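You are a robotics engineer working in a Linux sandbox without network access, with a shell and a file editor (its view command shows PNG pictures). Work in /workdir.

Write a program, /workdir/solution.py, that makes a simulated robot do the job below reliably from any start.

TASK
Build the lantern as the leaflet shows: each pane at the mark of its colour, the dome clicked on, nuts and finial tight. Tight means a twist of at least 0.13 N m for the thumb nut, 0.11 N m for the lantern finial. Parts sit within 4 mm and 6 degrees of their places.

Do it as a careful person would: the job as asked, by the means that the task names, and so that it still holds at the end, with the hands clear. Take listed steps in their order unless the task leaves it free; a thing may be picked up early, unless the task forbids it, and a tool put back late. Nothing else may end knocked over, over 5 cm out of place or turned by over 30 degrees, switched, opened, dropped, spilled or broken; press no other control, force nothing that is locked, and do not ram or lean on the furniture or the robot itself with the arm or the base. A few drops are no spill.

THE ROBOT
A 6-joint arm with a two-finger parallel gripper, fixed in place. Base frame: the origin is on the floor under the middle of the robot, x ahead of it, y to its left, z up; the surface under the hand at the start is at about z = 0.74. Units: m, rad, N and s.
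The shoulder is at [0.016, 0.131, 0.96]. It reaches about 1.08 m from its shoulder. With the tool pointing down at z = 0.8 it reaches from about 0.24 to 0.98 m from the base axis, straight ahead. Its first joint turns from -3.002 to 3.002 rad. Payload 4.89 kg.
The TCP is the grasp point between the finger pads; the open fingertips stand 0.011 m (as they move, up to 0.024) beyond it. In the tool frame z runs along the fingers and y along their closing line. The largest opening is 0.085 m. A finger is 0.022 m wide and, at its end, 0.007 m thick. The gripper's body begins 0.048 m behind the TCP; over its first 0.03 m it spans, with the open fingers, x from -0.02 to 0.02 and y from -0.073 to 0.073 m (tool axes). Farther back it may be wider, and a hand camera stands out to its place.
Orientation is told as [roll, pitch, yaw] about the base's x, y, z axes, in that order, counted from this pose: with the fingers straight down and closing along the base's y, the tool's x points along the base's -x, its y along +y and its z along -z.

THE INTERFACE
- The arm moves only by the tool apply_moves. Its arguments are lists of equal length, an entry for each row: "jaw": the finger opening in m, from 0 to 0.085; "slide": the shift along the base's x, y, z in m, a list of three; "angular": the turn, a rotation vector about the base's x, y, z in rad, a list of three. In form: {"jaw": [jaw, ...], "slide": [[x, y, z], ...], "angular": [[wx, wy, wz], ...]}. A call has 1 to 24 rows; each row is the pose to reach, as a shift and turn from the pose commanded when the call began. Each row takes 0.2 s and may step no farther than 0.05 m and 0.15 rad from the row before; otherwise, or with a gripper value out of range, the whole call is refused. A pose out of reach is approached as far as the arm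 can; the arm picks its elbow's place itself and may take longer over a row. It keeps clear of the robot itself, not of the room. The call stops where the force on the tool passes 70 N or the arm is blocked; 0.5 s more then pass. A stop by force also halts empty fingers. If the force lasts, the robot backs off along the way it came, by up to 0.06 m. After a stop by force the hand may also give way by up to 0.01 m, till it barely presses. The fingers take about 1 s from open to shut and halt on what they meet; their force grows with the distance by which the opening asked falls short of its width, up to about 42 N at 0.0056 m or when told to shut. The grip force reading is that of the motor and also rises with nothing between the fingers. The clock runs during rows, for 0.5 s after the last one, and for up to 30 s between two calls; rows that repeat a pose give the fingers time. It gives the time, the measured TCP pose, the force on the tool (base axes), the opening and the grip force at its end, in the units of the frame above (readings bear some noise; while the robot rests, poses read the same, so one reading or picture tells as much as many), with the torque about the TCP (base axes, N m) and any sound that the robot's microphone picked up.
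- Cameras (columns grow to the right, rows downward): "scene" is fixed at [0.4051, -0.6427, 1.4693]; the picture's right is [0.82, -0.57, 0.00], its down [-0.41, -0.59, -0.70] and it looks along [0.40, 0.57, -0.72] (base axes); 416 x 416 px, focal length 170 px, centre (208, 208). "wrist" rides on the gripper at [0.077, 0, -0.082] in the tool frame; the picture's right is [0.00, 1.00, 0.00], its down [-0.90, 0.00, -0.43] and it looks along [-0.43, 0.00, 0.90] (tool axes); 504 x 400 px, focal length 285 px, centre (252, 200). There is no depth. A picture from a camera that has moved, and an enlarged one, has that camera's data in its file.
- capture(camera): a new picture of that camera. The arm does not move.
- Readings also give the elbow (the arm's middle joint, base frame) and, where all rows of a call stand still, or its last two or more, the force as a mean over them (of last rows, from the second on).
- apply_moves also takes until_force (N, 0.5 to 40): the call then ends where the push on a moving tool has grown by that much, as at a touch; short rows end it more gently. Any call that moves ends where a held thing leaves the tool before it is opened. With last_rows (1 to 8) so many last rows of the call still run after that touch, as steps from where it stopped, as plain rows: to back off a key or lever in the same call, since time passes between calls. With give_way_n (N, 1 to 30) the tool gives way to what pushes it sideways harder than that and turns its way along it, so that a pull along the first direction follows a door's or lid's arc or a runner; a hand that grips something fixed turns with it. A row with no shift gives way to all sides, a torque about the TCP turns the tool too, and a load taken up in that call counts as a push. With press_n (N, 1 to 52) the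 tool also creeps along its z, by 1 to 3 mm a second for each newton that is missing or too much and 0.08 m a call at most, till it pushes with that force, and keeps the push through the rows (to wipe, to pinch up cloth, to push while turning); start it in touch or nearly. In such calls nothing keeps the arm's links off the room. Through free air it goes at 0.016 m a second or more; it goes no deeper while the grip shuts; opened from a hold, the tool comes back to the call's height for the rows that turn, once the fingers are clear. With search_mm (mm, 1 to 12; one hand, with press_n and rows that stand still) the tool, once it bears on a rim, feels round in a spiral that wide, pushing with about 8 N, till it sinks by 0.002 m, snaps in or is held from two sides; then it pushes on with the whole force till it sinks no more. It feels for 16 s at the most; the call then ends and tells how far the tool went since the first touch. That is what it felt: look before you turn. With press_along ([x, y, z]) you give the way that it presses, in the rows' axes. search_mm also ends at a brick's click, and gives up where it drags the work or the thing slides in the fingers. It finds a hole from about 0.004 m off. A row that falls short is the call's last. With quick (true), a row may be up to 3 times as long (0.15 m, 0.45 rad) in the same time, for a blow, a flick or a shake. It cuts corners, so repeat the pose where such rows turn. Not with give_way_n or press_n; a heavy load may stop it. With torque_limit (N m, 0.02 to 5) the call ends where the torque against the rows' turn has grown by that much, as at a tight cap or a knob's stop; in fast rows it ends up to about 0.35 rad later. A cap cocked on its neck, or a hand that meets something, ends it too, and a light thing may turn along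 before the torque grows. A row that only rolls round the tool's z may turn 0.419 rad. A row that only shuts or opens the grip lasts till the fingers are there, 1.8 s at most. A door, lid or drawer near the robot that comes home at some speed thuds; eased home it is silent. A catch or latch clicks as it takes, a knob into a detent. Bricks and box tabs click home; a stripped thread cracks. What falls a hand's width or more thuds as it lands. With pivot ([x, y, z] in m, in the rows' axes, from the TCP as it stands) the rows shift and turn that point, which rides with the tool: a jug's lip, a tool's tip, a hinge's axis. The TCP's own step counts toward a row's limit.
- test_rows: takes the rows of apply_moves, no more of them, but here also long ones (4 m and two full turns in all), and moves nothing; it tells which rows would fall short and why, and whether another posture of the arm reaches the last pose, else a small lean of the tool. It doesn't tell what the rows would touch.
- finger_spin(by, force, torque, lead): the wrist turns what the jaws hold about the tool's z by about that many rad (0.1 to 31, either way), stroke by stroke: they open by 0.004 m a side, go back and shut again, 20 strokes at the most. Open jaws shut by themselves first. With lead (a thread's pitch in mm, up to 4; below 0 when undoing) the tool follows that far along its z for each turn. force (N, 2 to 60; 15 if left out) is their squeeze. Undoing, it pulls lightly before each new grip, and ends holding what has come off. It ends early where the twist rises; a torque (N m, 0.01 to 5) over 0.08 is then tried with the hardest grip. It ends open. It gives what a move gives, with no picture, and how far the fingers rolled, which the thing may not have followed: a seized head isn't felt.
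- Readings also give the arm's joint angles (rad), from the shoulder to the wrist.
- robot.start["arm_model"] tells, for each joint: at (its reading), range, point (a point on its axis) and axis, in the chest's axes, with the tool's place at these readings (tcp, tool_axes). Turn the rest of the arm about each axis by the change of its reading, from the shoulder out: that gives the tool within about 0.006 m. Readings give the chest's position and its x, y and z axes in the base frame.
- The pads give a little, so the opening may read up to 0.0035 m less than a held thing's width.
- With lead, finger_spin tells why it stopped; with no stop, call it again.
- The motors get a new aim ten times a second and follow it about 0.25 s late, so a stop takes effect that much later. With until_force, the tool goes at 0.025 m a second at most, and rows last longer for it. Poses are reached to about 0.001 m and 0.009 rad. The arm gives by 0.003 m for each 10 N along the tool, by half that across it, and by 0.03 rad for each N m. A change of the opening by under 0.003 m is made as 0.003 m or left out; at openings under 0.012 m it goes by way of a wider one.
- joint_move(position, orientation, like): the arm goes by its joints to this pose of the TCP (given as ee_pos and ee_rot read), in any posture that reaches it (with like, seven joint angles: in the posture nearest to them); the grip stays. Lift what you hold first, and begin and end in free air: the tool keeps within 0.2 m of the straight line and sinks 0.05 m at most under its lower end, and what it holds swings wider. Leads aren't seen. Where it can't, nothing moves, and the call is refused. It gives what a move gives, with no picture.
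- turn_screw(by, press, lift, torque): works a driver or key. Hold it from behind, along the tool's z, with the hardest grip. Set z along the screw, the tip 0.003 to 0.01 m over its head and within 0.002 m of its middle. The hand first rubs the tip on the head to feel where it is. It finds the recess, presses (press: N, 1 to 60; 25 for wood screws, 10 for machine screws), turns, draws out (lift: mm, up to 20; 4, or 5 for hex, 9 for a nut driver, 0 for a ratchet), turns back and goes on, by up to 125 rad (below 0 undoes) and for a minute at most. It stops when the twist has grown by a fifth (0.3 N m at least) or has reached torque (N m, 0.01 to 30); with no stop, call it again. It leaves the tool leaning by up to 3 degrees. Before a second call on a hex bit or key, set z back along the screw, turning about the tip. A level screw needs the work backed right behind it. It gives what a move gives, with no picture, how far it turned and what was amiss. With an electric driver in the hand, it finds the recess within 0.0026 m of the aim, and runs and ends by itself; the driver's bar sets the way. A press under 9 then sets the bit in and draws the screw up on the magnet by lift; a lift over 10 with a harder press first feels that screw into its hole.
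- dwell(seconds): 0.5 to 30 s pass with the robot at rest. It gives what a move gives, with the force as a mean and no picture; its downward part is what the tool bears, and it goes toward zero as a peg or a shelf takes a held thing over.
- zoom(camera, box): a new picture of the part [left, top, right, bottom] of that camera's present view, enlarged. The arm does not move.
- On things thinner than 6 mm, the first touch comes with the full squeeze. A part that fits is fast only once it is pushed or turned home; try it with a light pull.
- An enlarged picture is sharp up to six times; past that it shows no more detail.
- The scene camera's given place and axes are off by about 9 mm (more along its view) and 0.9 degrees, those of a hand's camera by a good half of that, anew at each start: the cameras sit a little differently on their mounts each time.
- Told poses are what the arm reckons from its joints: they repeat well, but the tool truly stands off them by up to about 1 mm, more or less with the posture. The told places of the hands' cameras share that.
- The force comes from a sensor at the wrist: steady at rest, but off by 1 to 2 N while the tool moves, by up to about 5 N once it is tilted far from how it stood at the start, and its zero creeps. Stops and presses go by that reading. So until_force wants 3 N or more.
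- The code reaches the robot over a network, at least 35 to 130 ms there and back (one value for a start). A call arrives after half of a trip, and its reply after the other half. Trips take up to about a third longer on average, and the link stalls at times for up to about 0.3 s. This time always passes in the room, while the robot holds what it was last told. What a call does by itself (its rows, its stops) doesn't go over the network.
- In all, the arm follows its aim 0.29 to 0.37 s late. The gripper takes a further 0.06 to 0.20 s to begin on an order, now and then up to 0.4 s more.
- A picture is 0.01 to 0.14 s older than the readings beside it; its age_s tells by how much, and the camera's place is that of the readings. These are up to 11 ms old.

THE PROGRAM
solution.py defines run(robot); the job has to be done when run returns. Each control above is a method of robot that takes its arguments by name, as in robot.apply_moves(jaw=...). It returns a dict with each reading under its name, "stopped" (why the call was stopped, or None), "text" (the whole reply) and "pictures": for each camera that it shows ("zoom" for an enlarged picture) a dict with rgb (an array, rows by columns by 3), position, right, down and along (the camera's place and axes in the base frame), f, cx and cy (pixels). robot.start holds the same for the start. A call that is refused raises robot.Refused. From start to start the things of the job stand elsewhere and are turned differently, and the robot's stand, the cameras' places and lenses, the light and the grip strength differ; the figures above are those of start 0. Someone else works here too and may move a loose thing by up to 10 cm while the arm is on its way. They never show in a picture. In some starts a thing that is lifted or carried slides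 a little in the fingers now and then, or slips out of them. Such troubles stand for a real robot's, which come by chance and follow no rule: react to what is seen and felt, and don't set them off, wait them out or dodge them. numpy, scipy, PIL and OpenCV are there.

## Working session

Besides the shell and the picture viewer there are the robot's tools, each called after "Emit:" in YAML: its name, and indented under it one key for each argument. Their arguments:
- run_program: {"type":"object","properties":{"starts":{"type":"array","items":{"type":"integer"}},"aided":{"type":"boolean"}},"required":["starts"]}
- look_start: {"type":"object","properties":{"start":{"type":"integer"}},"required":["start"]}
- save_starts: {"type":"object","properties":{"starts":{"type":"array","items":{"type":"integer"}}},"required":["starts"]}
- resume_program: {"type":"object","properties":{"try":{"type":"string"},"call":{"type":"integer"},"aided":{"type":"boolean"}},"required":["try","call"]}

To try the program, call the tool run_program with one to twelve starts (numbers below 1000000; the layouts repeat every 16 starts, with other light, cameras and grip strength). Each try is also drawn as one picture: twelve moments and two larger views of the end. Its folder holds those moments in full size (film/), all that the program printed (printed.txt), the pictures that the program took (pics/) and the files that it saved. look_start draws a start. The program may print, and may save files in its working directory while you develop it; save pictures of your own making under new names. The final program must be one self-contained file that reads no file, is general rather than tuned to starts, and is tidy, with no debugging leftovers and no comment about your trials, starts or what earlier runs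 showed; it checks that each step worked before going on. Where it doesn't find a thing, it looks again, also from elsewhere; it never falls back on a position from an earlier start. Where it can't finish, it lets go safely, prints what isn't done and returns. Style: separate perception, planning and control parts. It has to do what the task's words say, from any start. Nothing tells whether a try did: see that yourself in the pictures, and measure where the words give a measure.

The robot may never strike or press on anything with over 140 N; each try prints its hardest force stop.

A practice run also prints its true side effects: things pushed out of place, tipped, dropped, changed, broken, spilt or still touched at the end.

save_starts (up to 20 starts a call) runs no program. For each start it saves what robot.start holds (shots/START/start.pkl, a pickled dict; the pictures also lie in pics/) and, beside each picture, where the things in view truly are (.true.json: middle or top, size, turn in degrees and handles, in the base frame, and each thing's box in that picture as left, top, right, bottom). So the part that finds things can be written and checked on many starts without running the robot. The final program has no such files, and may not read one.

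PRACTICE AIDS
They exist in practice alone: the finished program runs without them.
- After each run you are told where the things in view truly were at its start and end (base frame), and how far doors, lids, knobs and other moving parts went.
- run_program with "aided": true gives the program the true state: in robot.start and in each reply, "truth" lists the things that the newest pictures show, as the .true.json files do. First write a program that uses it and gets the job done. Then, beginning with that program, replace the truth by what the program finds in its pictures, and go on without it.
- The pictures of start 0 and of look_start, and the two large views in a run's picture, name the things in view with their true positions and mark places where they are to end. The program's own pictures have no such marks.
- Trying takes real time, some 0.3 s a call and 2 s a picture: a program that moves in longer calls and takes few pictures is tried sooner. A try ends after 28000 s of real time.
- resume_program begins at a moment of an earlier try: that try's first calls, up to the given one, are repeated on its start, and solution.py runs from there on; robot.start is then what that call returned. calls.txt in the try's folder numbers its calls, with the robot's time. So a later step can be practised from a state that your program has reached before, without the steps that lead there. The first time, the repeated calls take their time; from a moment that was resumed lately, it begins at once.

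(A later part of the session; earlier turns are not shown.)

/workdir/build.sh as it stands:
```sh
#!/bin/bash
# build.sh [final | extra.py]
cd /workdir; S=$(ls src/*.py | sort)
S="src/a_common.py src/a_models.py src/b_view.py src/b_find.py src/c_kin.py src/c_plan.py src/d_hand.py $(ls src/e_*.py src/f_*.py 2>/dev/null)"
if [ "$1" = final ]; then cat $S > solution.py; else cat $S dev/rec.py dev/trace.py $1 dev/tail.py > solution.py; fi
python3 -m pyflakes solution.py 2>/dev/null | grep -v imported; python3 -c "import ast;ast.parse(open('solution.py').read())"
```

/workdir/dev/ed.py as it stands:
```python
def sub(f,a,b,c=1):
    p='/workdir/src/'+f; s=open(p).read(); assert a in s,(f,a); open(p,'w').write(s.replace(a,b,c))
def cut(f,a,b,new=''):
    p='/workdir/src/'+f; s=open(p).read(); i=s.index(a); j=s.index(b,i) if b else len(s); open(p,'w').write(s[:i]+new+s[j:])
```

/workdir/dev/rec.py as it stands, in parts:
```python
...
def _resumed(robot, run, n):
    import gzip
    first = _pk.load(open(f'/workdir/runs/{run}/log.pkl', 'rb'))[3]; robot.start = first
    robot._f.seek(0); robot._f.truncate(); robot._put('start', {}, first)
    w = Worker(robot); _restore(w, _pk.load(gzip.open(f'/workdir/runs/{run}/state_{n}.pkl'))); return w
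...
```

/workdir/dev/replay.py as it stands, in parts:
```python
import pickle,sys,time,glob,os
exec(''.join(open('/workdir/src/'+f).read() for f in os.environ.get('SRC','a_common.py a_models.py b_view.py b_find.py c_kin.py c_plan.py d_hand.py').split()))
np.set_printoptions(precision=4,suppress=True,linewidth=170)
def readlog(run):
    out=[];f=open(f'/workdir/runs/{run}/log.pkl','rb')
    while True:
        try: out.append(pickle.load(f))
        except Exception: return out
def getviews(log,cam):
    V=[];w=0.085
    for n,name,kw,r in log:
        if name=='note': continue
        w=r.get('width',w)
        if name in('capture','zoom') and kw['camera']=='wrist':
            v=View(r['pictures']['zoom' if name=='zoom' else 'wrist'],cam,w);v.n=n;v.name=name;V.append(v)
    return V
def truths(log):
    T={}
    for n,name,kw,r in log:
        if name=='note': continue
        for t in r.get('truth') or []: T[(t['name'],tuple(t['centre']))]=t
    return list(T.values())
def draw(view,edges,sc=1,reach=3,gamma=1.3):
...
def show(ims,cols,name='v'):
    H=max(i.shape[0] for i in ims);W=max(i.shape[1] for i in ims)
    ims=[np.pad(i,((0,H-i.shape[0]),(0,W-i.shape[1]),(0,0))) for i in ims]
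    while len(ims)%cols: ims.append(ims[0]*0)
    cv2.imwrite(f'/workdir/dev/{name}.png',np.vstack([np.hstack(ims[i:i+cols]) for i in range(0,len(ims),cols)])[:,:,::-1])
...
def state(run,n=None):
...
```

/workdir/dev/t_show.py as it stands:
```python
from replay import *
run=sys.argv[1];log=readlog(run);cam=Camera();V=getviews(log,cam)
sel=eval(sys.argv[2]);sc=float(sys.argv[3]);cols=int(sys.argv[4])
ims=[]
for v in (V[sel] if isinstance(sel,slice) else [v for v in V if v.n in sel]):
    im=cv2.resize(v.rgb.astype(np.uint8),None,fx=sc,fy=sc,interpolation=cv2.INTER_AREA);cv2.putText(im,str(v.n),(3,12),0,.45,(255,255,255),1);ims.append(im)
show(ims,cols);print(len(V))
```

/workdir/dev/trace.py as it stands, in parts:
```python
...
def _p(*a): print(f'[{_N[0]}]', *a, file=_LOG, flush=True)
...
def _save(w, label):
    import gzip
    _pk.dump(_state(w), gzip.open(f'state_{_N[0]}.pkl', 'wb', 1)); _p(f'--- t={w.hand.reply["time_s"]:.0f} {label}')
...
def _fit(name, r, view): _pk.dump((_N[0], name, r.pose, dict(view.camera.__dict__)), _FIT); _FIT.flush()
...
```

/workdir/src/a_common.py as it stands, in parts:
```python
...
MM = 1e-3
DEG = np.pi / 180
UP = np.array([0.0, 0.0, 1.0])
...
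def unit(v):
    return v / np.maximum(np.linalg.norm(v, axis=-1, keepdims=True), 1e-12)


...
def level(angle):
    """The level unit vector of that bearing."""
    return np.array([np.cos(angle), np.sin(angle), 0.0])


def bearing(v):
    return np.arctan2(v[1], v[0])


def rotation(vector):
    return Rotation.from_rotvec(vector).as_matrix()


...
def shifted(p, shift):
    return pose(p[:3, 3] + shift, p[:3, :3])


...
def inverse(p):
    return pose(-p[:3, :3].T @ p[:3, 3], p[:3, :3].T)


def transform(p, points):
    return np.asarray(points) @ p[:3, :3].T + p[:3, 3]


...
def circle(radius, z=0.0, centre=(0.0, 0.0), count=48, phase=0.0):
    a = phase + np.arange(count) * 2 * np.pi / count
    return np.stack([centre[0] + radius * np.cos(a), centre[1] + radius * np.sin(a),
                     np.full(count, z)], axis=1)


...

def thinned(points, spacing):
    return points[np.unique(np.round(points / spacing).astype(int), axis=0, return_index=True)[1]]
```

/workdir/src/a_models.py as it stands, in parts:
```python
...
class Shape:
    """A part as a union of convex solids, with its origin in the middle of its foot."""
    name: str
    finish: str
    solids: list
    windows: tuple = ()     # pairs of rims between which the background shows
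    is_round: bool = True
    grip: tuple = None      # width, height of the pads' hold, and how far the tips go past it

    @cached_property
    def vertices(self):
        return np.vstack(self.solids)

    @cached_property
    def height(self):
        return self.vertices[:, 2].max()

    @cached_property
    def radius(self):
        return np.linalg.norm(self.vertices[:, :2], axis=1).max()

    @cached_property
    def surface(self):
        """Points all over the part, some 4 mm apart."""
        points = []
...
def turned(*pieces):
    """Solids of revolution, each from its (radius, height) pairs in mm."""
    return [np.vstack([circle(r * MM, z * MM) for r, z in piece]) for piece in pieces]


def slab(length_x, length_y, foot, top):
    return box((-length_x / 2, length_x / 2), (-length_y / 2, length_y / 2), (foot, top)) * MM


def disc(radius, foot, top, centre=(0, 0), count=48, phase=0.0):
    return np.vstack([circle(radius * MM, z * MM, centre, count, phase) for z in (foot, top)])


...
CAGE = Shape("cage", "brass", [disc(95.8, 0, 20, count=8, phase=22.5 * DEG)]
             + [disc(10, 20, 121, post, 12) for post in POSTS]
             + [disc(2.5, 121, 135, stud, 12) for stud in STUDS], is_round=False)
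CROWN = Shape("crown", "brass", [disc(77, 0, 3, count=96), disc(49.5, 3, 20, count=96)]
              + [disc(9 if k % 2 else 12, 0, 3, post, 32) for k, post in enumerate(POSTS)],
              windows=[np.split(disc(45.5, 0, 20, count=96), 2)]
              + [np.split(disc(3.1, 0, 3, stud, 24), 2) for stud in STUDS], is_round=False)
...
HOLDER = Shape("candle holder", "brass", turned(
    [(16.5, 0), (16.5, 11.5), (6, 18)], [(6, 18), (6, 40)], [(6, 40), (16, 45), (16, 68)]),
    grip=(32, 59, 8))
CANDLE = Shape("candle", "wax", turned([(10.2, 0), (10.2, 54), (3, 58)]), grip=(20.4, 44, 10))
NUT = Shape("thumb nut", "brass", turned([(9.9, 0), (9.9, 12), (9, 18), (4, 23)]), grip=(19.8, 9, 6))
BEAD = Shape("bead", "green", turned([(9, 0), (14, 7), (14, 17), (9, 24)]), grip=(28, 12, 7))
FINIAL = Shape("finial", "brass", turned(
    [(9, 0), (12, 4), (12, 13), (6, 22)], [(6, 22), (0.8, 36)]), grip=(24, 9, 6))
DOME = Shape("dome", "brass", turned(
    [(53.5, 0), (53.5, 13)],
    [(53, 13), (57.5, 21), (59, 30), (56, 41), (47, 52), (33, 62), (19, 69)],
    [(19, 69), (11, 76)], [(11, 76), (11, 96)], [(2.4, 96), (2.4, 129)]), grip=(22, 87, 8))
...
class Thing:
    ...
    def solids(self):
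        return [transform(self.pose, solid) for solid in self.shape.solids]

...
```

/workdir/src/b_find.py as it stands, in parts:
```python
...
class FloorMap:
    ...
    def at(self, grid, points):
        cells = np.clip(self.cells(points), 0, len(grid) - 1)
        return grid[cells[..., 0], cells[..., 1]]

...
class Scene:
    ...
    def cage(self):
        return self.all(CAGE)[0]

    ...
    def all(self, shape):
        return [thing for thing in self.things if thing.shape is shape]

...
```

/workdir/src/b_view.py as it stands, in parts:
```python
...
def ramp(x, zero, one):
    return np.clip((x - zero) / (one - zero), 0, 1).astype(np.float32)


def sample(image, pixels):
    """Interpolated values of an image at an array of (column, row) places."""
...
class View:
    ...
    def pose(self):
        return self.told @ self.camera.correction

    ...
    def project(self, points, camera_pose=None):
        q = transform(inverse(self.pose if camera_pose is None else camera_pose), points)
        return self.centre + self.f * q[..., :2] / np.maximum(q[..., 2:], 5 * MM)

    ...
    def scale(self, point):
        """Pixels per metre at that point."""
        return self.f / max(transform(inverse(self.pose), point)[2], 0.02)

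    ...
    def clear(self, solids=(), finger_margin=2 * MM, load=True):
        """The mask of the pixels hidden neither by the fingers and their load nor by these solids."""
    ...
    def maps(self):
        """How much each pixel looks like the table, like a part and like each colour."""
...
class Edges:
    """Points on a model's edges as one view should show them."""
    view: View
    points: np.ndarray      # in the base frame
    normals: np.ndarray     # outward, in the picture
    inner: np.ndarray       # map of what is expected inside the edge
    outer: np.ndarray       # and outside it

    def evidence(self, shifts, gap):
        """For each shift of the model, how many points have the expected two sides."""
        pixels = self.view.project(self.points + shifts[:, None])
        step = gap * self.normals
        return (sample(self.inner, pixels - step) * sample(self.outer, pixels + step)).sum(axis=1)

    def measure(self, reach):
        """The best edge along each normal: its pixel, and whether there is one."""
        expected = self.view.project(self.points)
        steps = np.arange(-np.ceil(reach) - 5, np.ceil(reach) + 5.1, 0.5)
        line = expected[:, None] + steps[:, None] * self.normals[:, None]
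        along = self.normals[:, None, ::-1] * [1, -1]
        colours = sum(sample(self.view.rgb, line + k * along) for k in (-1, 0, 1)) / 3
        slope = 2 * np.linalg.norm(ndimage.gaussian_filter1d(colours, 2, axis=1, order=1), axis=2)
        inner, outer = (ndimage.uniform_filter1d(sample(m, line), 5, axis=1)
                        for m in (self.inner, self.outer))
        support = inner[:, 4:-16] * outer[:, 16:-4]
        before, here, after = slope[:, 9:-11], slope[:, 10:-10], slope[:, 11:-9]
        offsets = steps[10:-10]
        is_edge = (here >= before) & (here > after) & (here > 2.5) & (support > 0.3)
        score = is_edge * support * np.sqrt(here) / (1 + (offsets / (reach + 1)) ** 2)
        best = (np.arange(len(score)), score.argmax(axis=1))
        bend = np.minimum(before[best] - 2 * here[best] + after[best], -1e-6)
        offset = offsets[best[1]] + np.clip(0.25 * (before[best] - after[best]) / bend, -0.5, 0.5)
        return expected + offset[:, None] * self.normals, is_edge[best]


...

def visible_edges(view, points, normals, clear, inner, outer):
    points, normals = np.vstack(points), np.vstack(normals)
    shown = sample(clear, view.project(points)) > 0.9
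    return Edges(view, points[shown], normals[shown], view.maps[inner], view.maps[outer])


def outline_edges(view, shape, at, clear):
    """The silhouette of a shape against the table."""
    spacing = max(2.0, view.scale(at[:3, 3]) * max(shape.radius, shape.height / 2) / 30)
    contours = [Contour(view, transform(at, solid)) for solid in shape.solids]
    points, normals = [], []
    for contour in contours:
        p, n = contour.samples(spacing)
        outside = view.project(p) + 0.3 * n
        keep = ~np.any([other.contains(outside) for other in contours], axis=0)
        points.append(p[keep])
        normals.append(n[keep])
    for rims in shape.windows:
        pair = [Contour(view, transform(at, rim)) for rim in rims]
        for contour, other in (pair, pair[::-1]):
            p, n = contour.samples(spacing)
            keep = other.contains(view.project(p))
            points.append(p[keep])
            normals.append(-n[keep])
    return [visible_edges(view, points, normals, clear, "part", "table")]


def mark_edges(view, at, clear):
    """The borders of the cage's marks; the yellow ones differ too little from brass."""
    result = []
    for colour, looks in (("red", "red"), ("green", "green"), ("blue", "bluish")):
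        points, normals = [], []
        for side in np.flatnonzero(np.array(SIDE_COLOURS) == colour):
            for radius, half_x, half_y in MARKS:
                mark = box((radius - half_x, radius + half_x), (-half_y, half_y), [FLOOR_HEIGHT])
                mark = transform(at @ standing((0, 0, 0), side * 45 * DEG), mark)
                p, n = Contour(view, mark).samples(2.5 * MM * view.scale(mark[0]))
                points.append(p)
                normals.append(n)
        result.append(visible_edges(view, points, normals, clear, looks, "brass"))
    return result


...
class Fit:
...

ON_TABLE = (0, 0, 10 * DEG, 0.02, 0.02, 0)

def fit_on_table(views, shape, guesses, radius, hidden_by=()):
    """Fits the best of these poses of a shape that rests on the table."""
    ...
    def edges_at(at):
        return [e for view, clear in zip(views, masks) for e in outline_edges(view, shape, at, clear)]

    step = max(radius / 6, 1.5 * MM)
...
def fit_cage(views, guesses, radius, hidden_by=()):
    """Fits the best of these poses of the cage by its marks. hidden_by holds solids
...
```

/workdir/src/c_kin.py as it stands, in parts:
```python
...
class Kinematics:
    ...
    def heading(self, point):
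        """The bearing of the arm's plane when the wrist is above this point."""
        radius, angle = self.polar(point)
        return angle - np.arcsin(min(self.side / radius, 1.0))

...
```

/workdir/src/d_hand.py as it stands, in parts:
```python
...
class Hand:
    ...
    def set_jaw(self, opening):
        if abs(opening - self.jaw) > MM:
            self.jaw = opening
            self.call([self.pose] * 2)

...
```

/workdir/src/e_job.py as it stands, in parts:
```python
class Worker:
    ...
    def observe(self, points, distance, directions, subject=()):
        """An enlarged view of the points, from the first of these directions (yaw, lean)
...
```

View /workdir/dev/v.png

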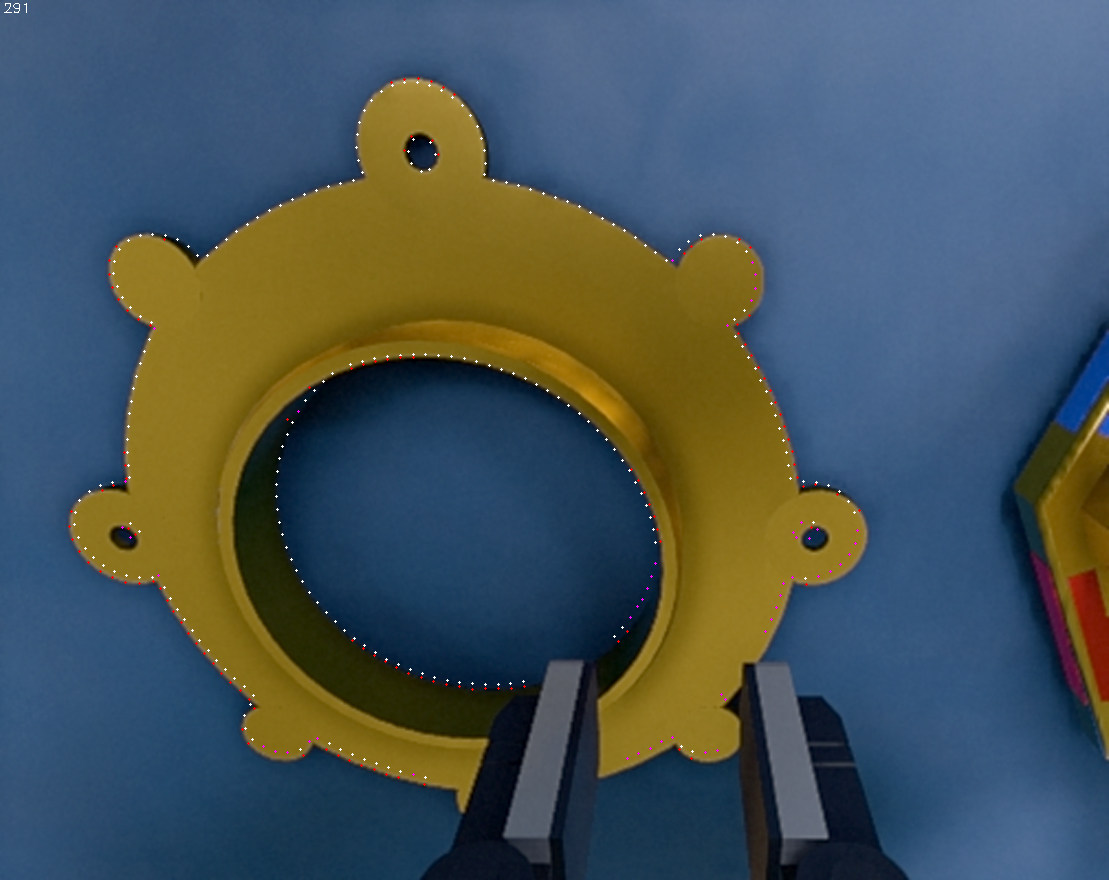

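```bash
cd /workdir/dev; cat > x1.py <<'E'
def run(robot):
    worker = _resumed(robot, '011_start4', 58)
    scene=worker.scene;hand=worker.hand;hand.set_jaw(0.085)
    for shape in (HOLDER,CANDLE,NUT,BEAD,FINIAL,DOME,CROWN,CAGE):
        t=scene.all(shape)[0];h=worker.kinematics.heading(t.position);d=0.15+1.2*shape.radius+0.5*shape.height
        for turn,lean in ((0,0.0),(1.6,0.2),(-1.6,0.2),(0,0.75),(0.9,0.85)):
            v=worker.observe(np.vstack([t.vertices+e for e in circle(0.003,count=4)]),d*(1.25 if lean>.5 else 1),[(h+turn+e,lean) for e in (0,.4,-.4,.8,-.8,1.2,-1.2,1.6,-1.6,2,-2)],[t])
            if v: _fit(shape.name,Fit(t.pose,0,0),v);_p(shape.name)
    _save(worker,'end')
E
cd ..; ./build.sh dev/x1.py
```

```text
(no output)
```

Emit:
resume_program:
  try: "011_start4"
  call: 58
  aided: true

```text
start 4: the program ran to its end; ended at 311 s after 89 calls; force stops 0; side effects: none; picture: runs/015_start4/film.png
truly, at the start (base frame, m): lantern cage middle [0.553, 0.26, 0.807], turned -87.0 degrees; lantern pane middle [0.629, 0.654, 0.798], turned 3.0 degrees; lantern pane middle [0.632, 0.582, 0.798], turned 3.0 degrees; lantern pane middle [0.636, 0.51, 0.798], turned 3.0 degrees; lantern pane middle [0.639, 0.438, 0.798], turned 3.0 degrees; lantern pane middle [0.767, 0.553, 0.798], turned 20.0 degrees; lantern pane middle [0.792, 0.485, 0.798], turned 20.0 degrees; lantern pane middle [0.816, 0.417, 0.798], turned 20.0 degrees; lantern pane middle [0.841, 0.349, 0.798], turned 20.0 degrees; candle holder middle [0.493, 0.407, 0.774], turned 68.0 degrees; short candle middle [0.731, 0.097, 0.769], turned -133.0 degrees; lantern crown middle [0.534, 0.013, 0.75], turned 136.0 degrees; lantern bead middle [0.919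, -0.147, 0.752], turned 34.0 degrees; thumb nut middle [0.578, -0.158, 0.751], turned -13.0 degrees; thumb nut middle [0.765, -0.245, 0.751], turned 37.0 degrees; thumb nut middle [0.676, -0.162, 0.751], turned 140.0 degrees
truly, at the end (base frame, m): lantern cage middle [0.553, 0.26, 0.807], turned -87.0 degrees; lantern pane middle [0.629, 0.654, 0.798], turned 3.0 degrees; lantern pane middle [0.632, 0.582, 0.798], turned 3.0 degrees; lantern pane middle [0.636, 0.51, 0.798], turned 3.0 degrees; lantern pane middle [0.639, 0.438, 0.798], turned 3.0 degrees; lantern pane middle [0.767, 0.553, 0.798], turned 20.0 degrees; lantern pane middle [0.792, 0.485, 0.798], turned 20.0 degrees; lantern pane middle [0.816, 0.417, 0.798], turned 20.0 degrees; lantern pane middle [0.841, 0.349, 0.798], turned 20.0 degrees; candle holder middle [0.493, 0.407, 0.774], turned 68.0 degrees; short candle middle [0.731, 0.097, 0.769], turned -133.0 degrees; lantern crown middle [0.534, 0.013, 0.75], turned 136.0 degrees; lantern dome middle [0.869, -0.046, 0.804], turned 6.0 degrees
```

```bash
cd /workdir; cat $(ls -d runs/* | tail -1)/trace.txt | cut -c1-120 | tr '\n' ' '; cd dev; python3 t_show.py 015_start4 'slice(0,40)' 0.38 10; python3 -c "
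from replay import *
for t in {t['name']:t for t in truths(readlog('015_start4'))}.values(): print(t['name'],t['size'],t['foot_top_z'])"
```

```text
[61] candle holder [63] candle holder [66] candle holder [68] candle holder [70] candle holder [72] candle [74] candle [77] candle [79] candle [81] candle [83] thumb nut [85] thumb nut [88] thumb nut [90] thumb nut [92] thumb nut [94] bead [96] bead [99] bead [101] bead [103] bead [105] finial [107] finial [110] finial [112] finial [114] finial [116] dome [118] dome [121] dome [123] dome [125] dome [127] crown [129] crown [132] crown [134] crown [136] crown [138] cage [140] cage [143] cage [145] cage [147] cage [147] --- t=310 end 40
lantern cage [0.177, 0.177, 0.135] [0.74, 0.875]
lantern pane [0.004, 0.052, 0.1] [0.748, 0.848]
candle holder [0.033, 0.033, 0.068] [0.74, 0.808]
short candle [0.02, 0.02, 0.058] [0.74, 0.798]
lantern crown [0.174, 0.174, 0.02] [0.74, 0.76]
lantern bead [0.028, 0.028, 0.024] [0.74, 0.764]
thumb nut [0.02, 0.02, 0.023] [0.74, 0.763]
```

View /workdir/dev/v.png

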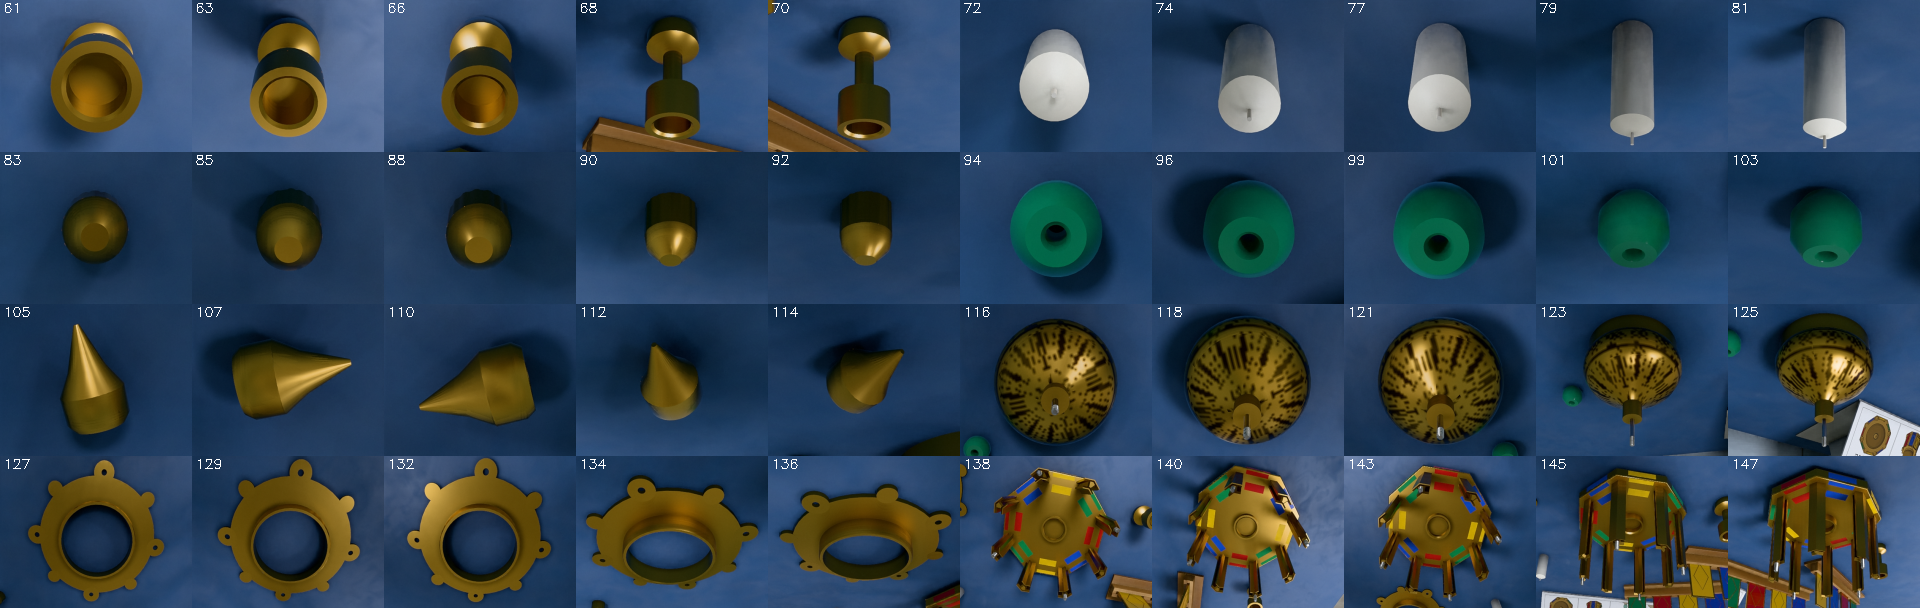

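```bash
cd /workdir/dev; python3 - <<'E'
from ed import *
sub('a_models.py','''    windows: tuple = ()     # pairs of rims between which the background shows
''','''    creases: tuple = ()     # lines along which its surface folds
    windows: tuple = ()     # pairs of rims between which the background shows
''')
sub('a_models.py','''    @cached_property
    def surface(self):''','''    @cached_property
    def planes(self):
        return [planes_of(solid) for solid in self.solids]

    @cached_property
    def surface(self):''')
sub('a_common.py','''def thinned(''','''def planes_of(solid):
    """The faces of a convex solid, as rows of outward normal and offset."""
    return thinned(ConvexHull(solid).equations, 1e-4)


def is_hidden(points, eye, solids_planes):
    """For each point, whether its line to the eye runs through one of these convex solids."""
    hidden = np.zeros(len(points), bool)
    for planes in solids_planes:
        outside = points @ planes[:, :3].T + planes[:, 3] + 0.15 * MM
        rate = (eye - points) @ planes[:, :3].T
        crossing = -outside / np.where(abs(rate) < 1e-9, 1e-9, rate)
        enters = np.where(rate < -1e-9, crossing, 0).max(axis=1)
        leaves = np.where(rate > -1e-9, crossing, 1).min(axis=1)
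        hidden |= enters < leaves
    return hidden


def thinned(''')
sub('b_view.py','''    inner: np.ndarray       # map of what is expected inside the edge
    outer: np.ndarray       # and outside it
''','''    sides: tuple = None     # what is expected inside and outside the edge, if that is known

    def where(self, keep):
        return Edges(self.view, self.points[keep], self.normals[keep], self.sides)

    def within(self, mask):
        return self.where(sample(mask, self.view.project(self.points)) > 0.9)
''')
sub('b_view.py','''        step = gap * self.normals
        return (sample(self.inner, pixels - step) * sample(self.outer, pixels + step)).sum(axis=1)
''','''        step = gap * self.normals
        if self.sides is None:
            left, here, right = (sample(self.view.smooth, pixels + k * step) for k in (-1, 0, 1))
            return ramp((abs(left - here) + abs(right - here)).max(axis=2), 4, 20).sum(axis=1)
        inner, outer = (self.view.maps[side] for side in self.sides)
        return (sample(inner, pixels - step) * sample(outer, pixels + step)).sum(axis=1)
''')
sub('b_view.py','''        inner, outer = (ndimage.uniform_filter1d(sample(m, line), 5, axis=1)
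                        for m in (self.inner, self.outer))
        support = inner[:, 4:-16] * outer[:, 16:-4]
''','''        support = 1.0
        if self.sides:
            inner, outer = (ndimage.uniform_filter1d(sample(self.view.maps[side], line), 5, axis=1)
                            for side in self.sides)
            support = inner[:, 4:-16] * outer[:, 16:-4]
''')
sub('b_view.py','''    @cached_property
    def channels(self):
        return cv2.split(cv2.GaussianBlur(self.rgb, (0, 0), 0.8))
''','''    @cached_property
    def smooth(self):
        return cv2.GaussianBlur(self.rgb, (0, 0), 0.8)

    @cached_property
    def channels(self):
        return cv2.split(self.smooth)
''')
cut('b_view.py','def visible_edges(','    contours = [','''def edge_spacing(view, shape, at):
    return max(2.0, view.scale(at[:3, 3]) * max(shape.radius, shape.height / 2) / 30)


def outline_edges(view, shape, at, sides=("part", "table")):
    """The silhouette of a shape."""
    spacing = edge_spacing(view, shape, at)
''')
sub('b_view.py','''    return [visible_edges(view, points, normals, clear, "part", "table")]
''','''    return Edges(view, np.vstack(points), np.vstack(normals), sides)


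def crease_edges(view, shape, at):
    """The creases of a shape that it turns to the camera."""
    spacing = edge_spacing(view, shape, at)
    points, normals = [np.zeros((0, 3))], [np.zeros((0, 2))]
    for line in shape.creases:
        steps = np.diff(view.project(transform(at, line)), axis=0)
        marks = np.r_[0, np.cumsum(np.linalg.norm(steps, axis=1) + 1e-9)]
        count = max(6, int(marks[-1] / spacing))
        places = (np.arange(count) + 0.5) / count * marks[-1]
        points.append(np.stack([np.interp(places, marks, line[:, k]) for k in range(3)], axis=1))
        normals.append(unit(steps[np.searchsorted(marks, places) - 1, ::-1] * [1, -1]))
    points = np.vstack(points)
    hidden = is_hidden(points, (inverse(at) @ view.pose)[:3, 3], shape.planes)
    return Edges(view, transform(at, points), np.vstack(normals)).where(~hidden)
''')
sub('b_view.py','''        result.append(visible_edges(view, points, normals, clear, looks, "brass"))''','''        result.append(Edges(view, np.vstack(points), np.vstack(normals), (looks, "brass")).within(clear))''')
sub('b_view.py','''        return [e for view, clear in zip(views, masks) for e in outline_edges(view, shape, at, clear)]
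''','''        edges = [outline_edges(view, shape, at).within(clear) for view, clear in zip(views, masks)]
        return edges + [crease_edges(view, shape, at).within(clear) for view, clear in zip(views, masks)
                        if view.scale(at[:3, 3]) > SHOWS_CREASES]
''')
sub('b_view.py','''ON_TABLE = ''','''SHOWS_CREASES = 1.3 / MM
ON_TABLE = ''')
sub('a_models.py','''def slab(''','''def rims(*circles, centre=(0, 0)):
    """Closed level circles from their (radius, height) in mm."""
    return [circle(r * MM, z * MM, centre, 96)[np.r_[0:96, 0]] for r, z in circles]


def slab(''')
E
cat > t_prof.py <<'E'
from replay import *
from scipy.optimize import least_squares
run='015_start4';log=readlog(run);cam,sc=state('011_start4');V={v.n:v for v in getviews(log,cam)}
N=dict(holder=[61,63,66,68,70],candle=[72,74,77,79,81],nut=[83,85,88,90,92],bead=[94,96,99,101,103],finial=[105,107,110,112,114],dome=[116,118,121,123,125],crown=[127,129,132,134,136],cage=[138,140,143,145,147])
def crown(p):
    P=[p[0]*MM*level((22.5+45*k)*DEG) for k in range(8)]
    return Shape('c','brass',[disc(p[1],0,p[2],count=96),disc(p[3],p[2],20,count=96)]+[disc(p[4] if k%2 else p[5],0,p[2],q,32) for k,q in enumerate(P)],
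      rims((p[1],p[2]),(p[3],20),(p[6],20))+[r for k,q in enumerate(P) for r in (rims((p[4],p[2]),centre=q) if k%2 else rims((p[5],p[2]),(p[7],p[2]),centre=q))],is_round=False)
M=dict(
holder=(HOLDER,[16.5,11.5,6,18,40,16,45,12.3,10.5,66],lambda p:Shape('h','brass',turned([(p[0],0),(p[0],p[1]),(p[2],p[3])],[(p[2],p[3]),(p[2],p[4])],[(p[2],p[4]),(p[5],p[6]),(p[5],68)]),rims((p[0],p[1]),(p[5],68),(p[7],68)))),
candle=(CANDLE,[10.2,54,3],lambda p:Shape('h','wax',turned([(p[0],0),(p[0],p[1]),(p[2],58)]),rims((p[0],p[1])))),
nut=(NUT,[9.9,12,9,18,4],lambda p:Shape('h','brass',turned([(p[0],0),(p[0],p[1]),(p[2],p[3]),(p[4],23)]),rims((p[0],p[1]),(p[4],23)))),
bead=(BEAD,[9,14,7,17,4.3],lambda p:Shape('h','green',turned([(p[0],0),(p[1],p[2]),(p[1],p[3]),(p[0],24)]),rims((p[0],24),(p[4],24)))),
finial=(FINIAL,[9,12,4,13,6,22,.8],lambda p:Shape('h','brass',turned([(p[0],0),(p[1],p[2]),(p[1],p[3]),(p[4],p[5])],[(p[4],p[5]),(p[6],36)]),rims((p[1],p[3])))),
dome=(DOME,[53.5,13,57.5,21,59,30,56,41,47,52,33,62,19,69,11,76,96],lambda p:Shape('h','brass',turned([(p[0],0),(p[0],p[1])],[(p[0],p[1])]+list(zip(p[2:14:2],p[3:14:2])),[(p[12],p[13]),(p[14],p[15])],[(p[14],p[15]),(p[14],p[16])],[(2.4,p[16]),(2.4,129)]),rims((p[14],p[16])))),
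crown=(CROWN,[80.4,77,3,49.5,9,12,45.5,3.1],crown))
ims=[]
for name in sys.argv[1:]:
    shp,p0,mk=M[name];p=np.array(p0,float);vs=[V[n] for n in N[name]]
    t=min(sc.all(shp),key=lambda t:np.linalg.norm(vs[0].project(t.position)-vs[0].size/2));at=fit_on_table(vs,shp,[t.pose],.005).pose
    off=np.zeros((5,3));dz=0
    def E(v,s,a): return [e.within(v.clear()) for e in ([crease_edges(v,s,a)]+([] if name=='crown' else [outline_edges(v,s,a,None)]))]
    for reach in (1.5,1.2,.8,.6,.5):
        s=mk(p);obs=[]
        for k,v in enumerate(vs):
            a=shifted(at,off[k])
            for j,e in enumerate(E(v,s,a)):
                px,ok=e.measure(max(2,reach*MM*v.scale(at[:3,3])));loc=transform(inverse(a),e.points[ok])
                # sensitivity of each point to the parameters, through its nearest model line
                def cloud(s): 
                    if j==0: return np.vstack(s.creases),None
                    return np.vstack([ (lambda r:np.vstack([r[i]*(1-u)+r[i+1]*u for i in range(len(r)-1) for u in np.linspace(0,1,15)]))(so.reshape(-1,48,3)) for so in s.solids]),None
                c0=cloud(s)[0];ix=cKDTree(c0).query(loc)[1]
                J=np.stack([(cloud(mk(p+.01*np.eye(len(p))[i]))[0][ix]-c0[ix])/.01 for i in range(len(p))],-1)
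                obs.append((k,v,loc,J,px[ok],e.normals[ok]))
        def res(x):
            dp=x[:len(p)];o=x[len(p):len(p)+15].reshape(5,3)*MM;A=shifted(at,x[-4:-1]*MM);A=pose(A[:3,3],rotation(UP*x[-1]*.01)@A[:3,:3])
            r=[((v.project(transform(shifted(A,off[k]+o[k]),loc+J@dp))-px)*n).sum(1)/v.scale(at[:3,3])/(.15*MM) for k,v,loc,J,px,n in obs]
            return np.r_[np.concatenate(r),(p+dp-p0)/2,(off+o).ravel()/(.05*MM),x[-2]*.2,x[-1]*.1]
        x=least_squares(res,np.zeros(len(p)+19),loss='soft_l1').x
        p=p+x[:len(p)];off+=x[len(p):len(p)+15].reshape(5,3)*MM;at=pose(at[:3,3]+x[-4:-1]*MM,rotation(UP*x[-1]*.01)@at[:3,:3])
    print(name,p.round(2),'z',round((at[2,3]-t.pose[2,3])*1000,2),at[:2,3],'off',abs(off).max(0)*1000)
    for k in (1,3): ims.append(draw(vs[k],E(vs[k],mk(p),shifted(at,off[k])),1,gamma=1.6)[:,40:464])
print(sc.height,cam.correction[:3,3]);show(ims,4)
E
python3 t_prof.py holder candle nut bead finial dome; python3 - <<'E'
import shutil;shutil.copy('/workdir/dev/v.png','/workdir/dev/v1.png')
E
python3 t_prof.py crown
```

```text
holder [16.55 11.53  5.94 18.   40.   16.02 45.89 12.27 10.5  66.  ] z 0.22 [0.4939 0.4059] off [0.3674 0.1477 0.3046]
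candle [10.29 53.18  2.74] z 0.73 [0.7318 0.0955] off [0.6543 0.3033 0.0952]
nut [ 9.99 12.82  9.22 17.23  4.02] z 0.04 [ 0.6391 -0.2463] off [0.3276 0.3957 0.0797]
bead [ 9.05 14.08  6.78 16.89  4.47] z -0.15 [ 0.9194 -0.1477] off [0.5876 0.373  0.1609]
finial [ 9.95 11.99  3.   13.01  7.01 20.76  1.02] z -0.19 [ 0.8054 -0.1752] off [0.5243 0.3923 0.0564]
dome [54.42 10.88 55.88 20.29 58.68 32.42 56.62 38.42 50.91 49.05 35.42 61.67 19.   69.   11.05 76.   96.79] z -1.38 [ 0.8694 -0.0468] off [0.6721 0.32   0.1934]
0.739641589827165 [ 0.0006 -0.0021  0.004 ]
crown [81.53 77.85  3.98 48.98  9.11 12.14 45.94  3.12] z -0.53 [0.5348 0.0119] off [0.1367 0.6258 0.5487]
0.739641589827165 [ 0.0006 -0.0021  0.004 ]
```

View /workdir/dev/v1.png

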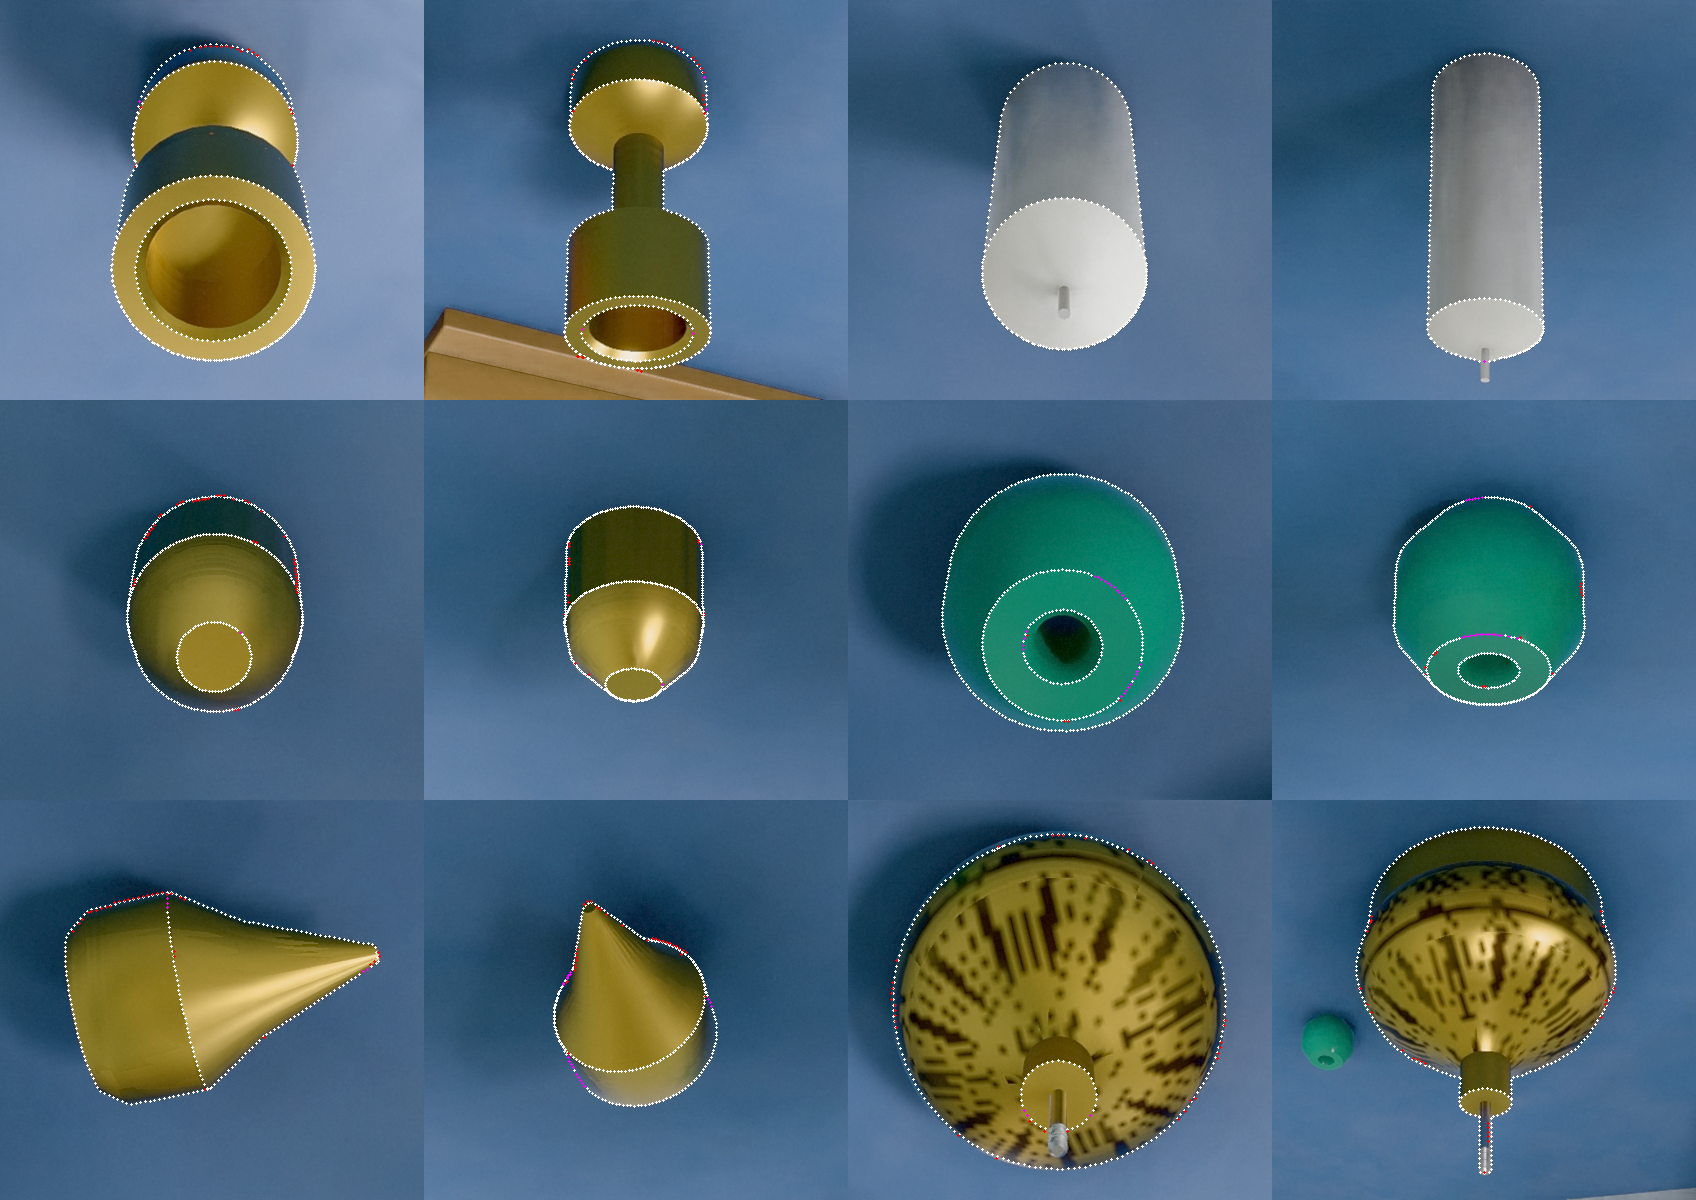

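```bash
cd /workdir/dev; cat > t5.py <<'E'
from replay import *
run='015_start4';log=readlog(run);cam,sc=state('011_start4');V={v.n:v for v in getviews(log,cam)}
ims=[]
for n in (138,145):
    v=V[n];at=fit_cage([v],[sc.cage.pose],.004).pose
    for k in range(8):
        c=81.5*MM*level((22.5+45*k)*DEG)
        if k%2 and k>2: continue
        u,w=v.project(transform(at,c+.127*UP)).astype(int);S=5;R=28
        im=cv2.resize(np.pad(255*(v.rgb/255)**.7,[(R,R),(R,R),(0,0)])[w:w+2*R,u:u+2*R],None,fx=S,fy=S,interpolation=cv2.INTER_CUBIC).clip(0,255).astype(np.uint8).copy()
        for z,col in((135,(255,0,0)),(121,(0,255,255))):
            for p in v.project(transform(at,circle(2.5*MM,z*MM,c,16))): cv2.circle(im,tuple(((p-[u-R,w-R])*S).astype(int).tolist()),1,col,-1)
        ims.append(im)
top=np.vstack([np.hstack(ims[:5]),np.hstack(ims[5:10])])
v=V[125];t=sc.all(DOME)[0];at=pose([.8694,-.0468,sc.height]);h=bearing(v.pose[:3,3]-at[:3,3])+np.pi/2
Y,Z=np.meshgrid(np.arange(-70,70,.2),np.arange(135,-15,-.2));P=at[:3,3]+Y[...,None]*MM*level(h)+Z[...,None]*MM*UP
im=cv2.resize((255*(v.rgb/255)**.7).astype(np.uint8),None,fx=1.4,fy=1.4,interpolation=cv2.INTER_CUBIC)[:,100:600].copy()
D=Shape('d','b',turned([(54,0),(54,12)],[(54,12),(56,19),(58.7,30),(57,37),(51,48),(35.5,60.5),(19,68)],[(19,68),(11,75)],[(11,75),(11,96)],[(2.4,96),(2.4,129)]))
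for p in v.project(outline_edges(v,D,at).points): cv2.circle(im,tuple((p*1.4-[100,0]).astype(int).tolist()),1,(255,0,0),-1)
show([np.hstack([top,im])],1)
E
python3 t5.py
```

```text
(no output)
```

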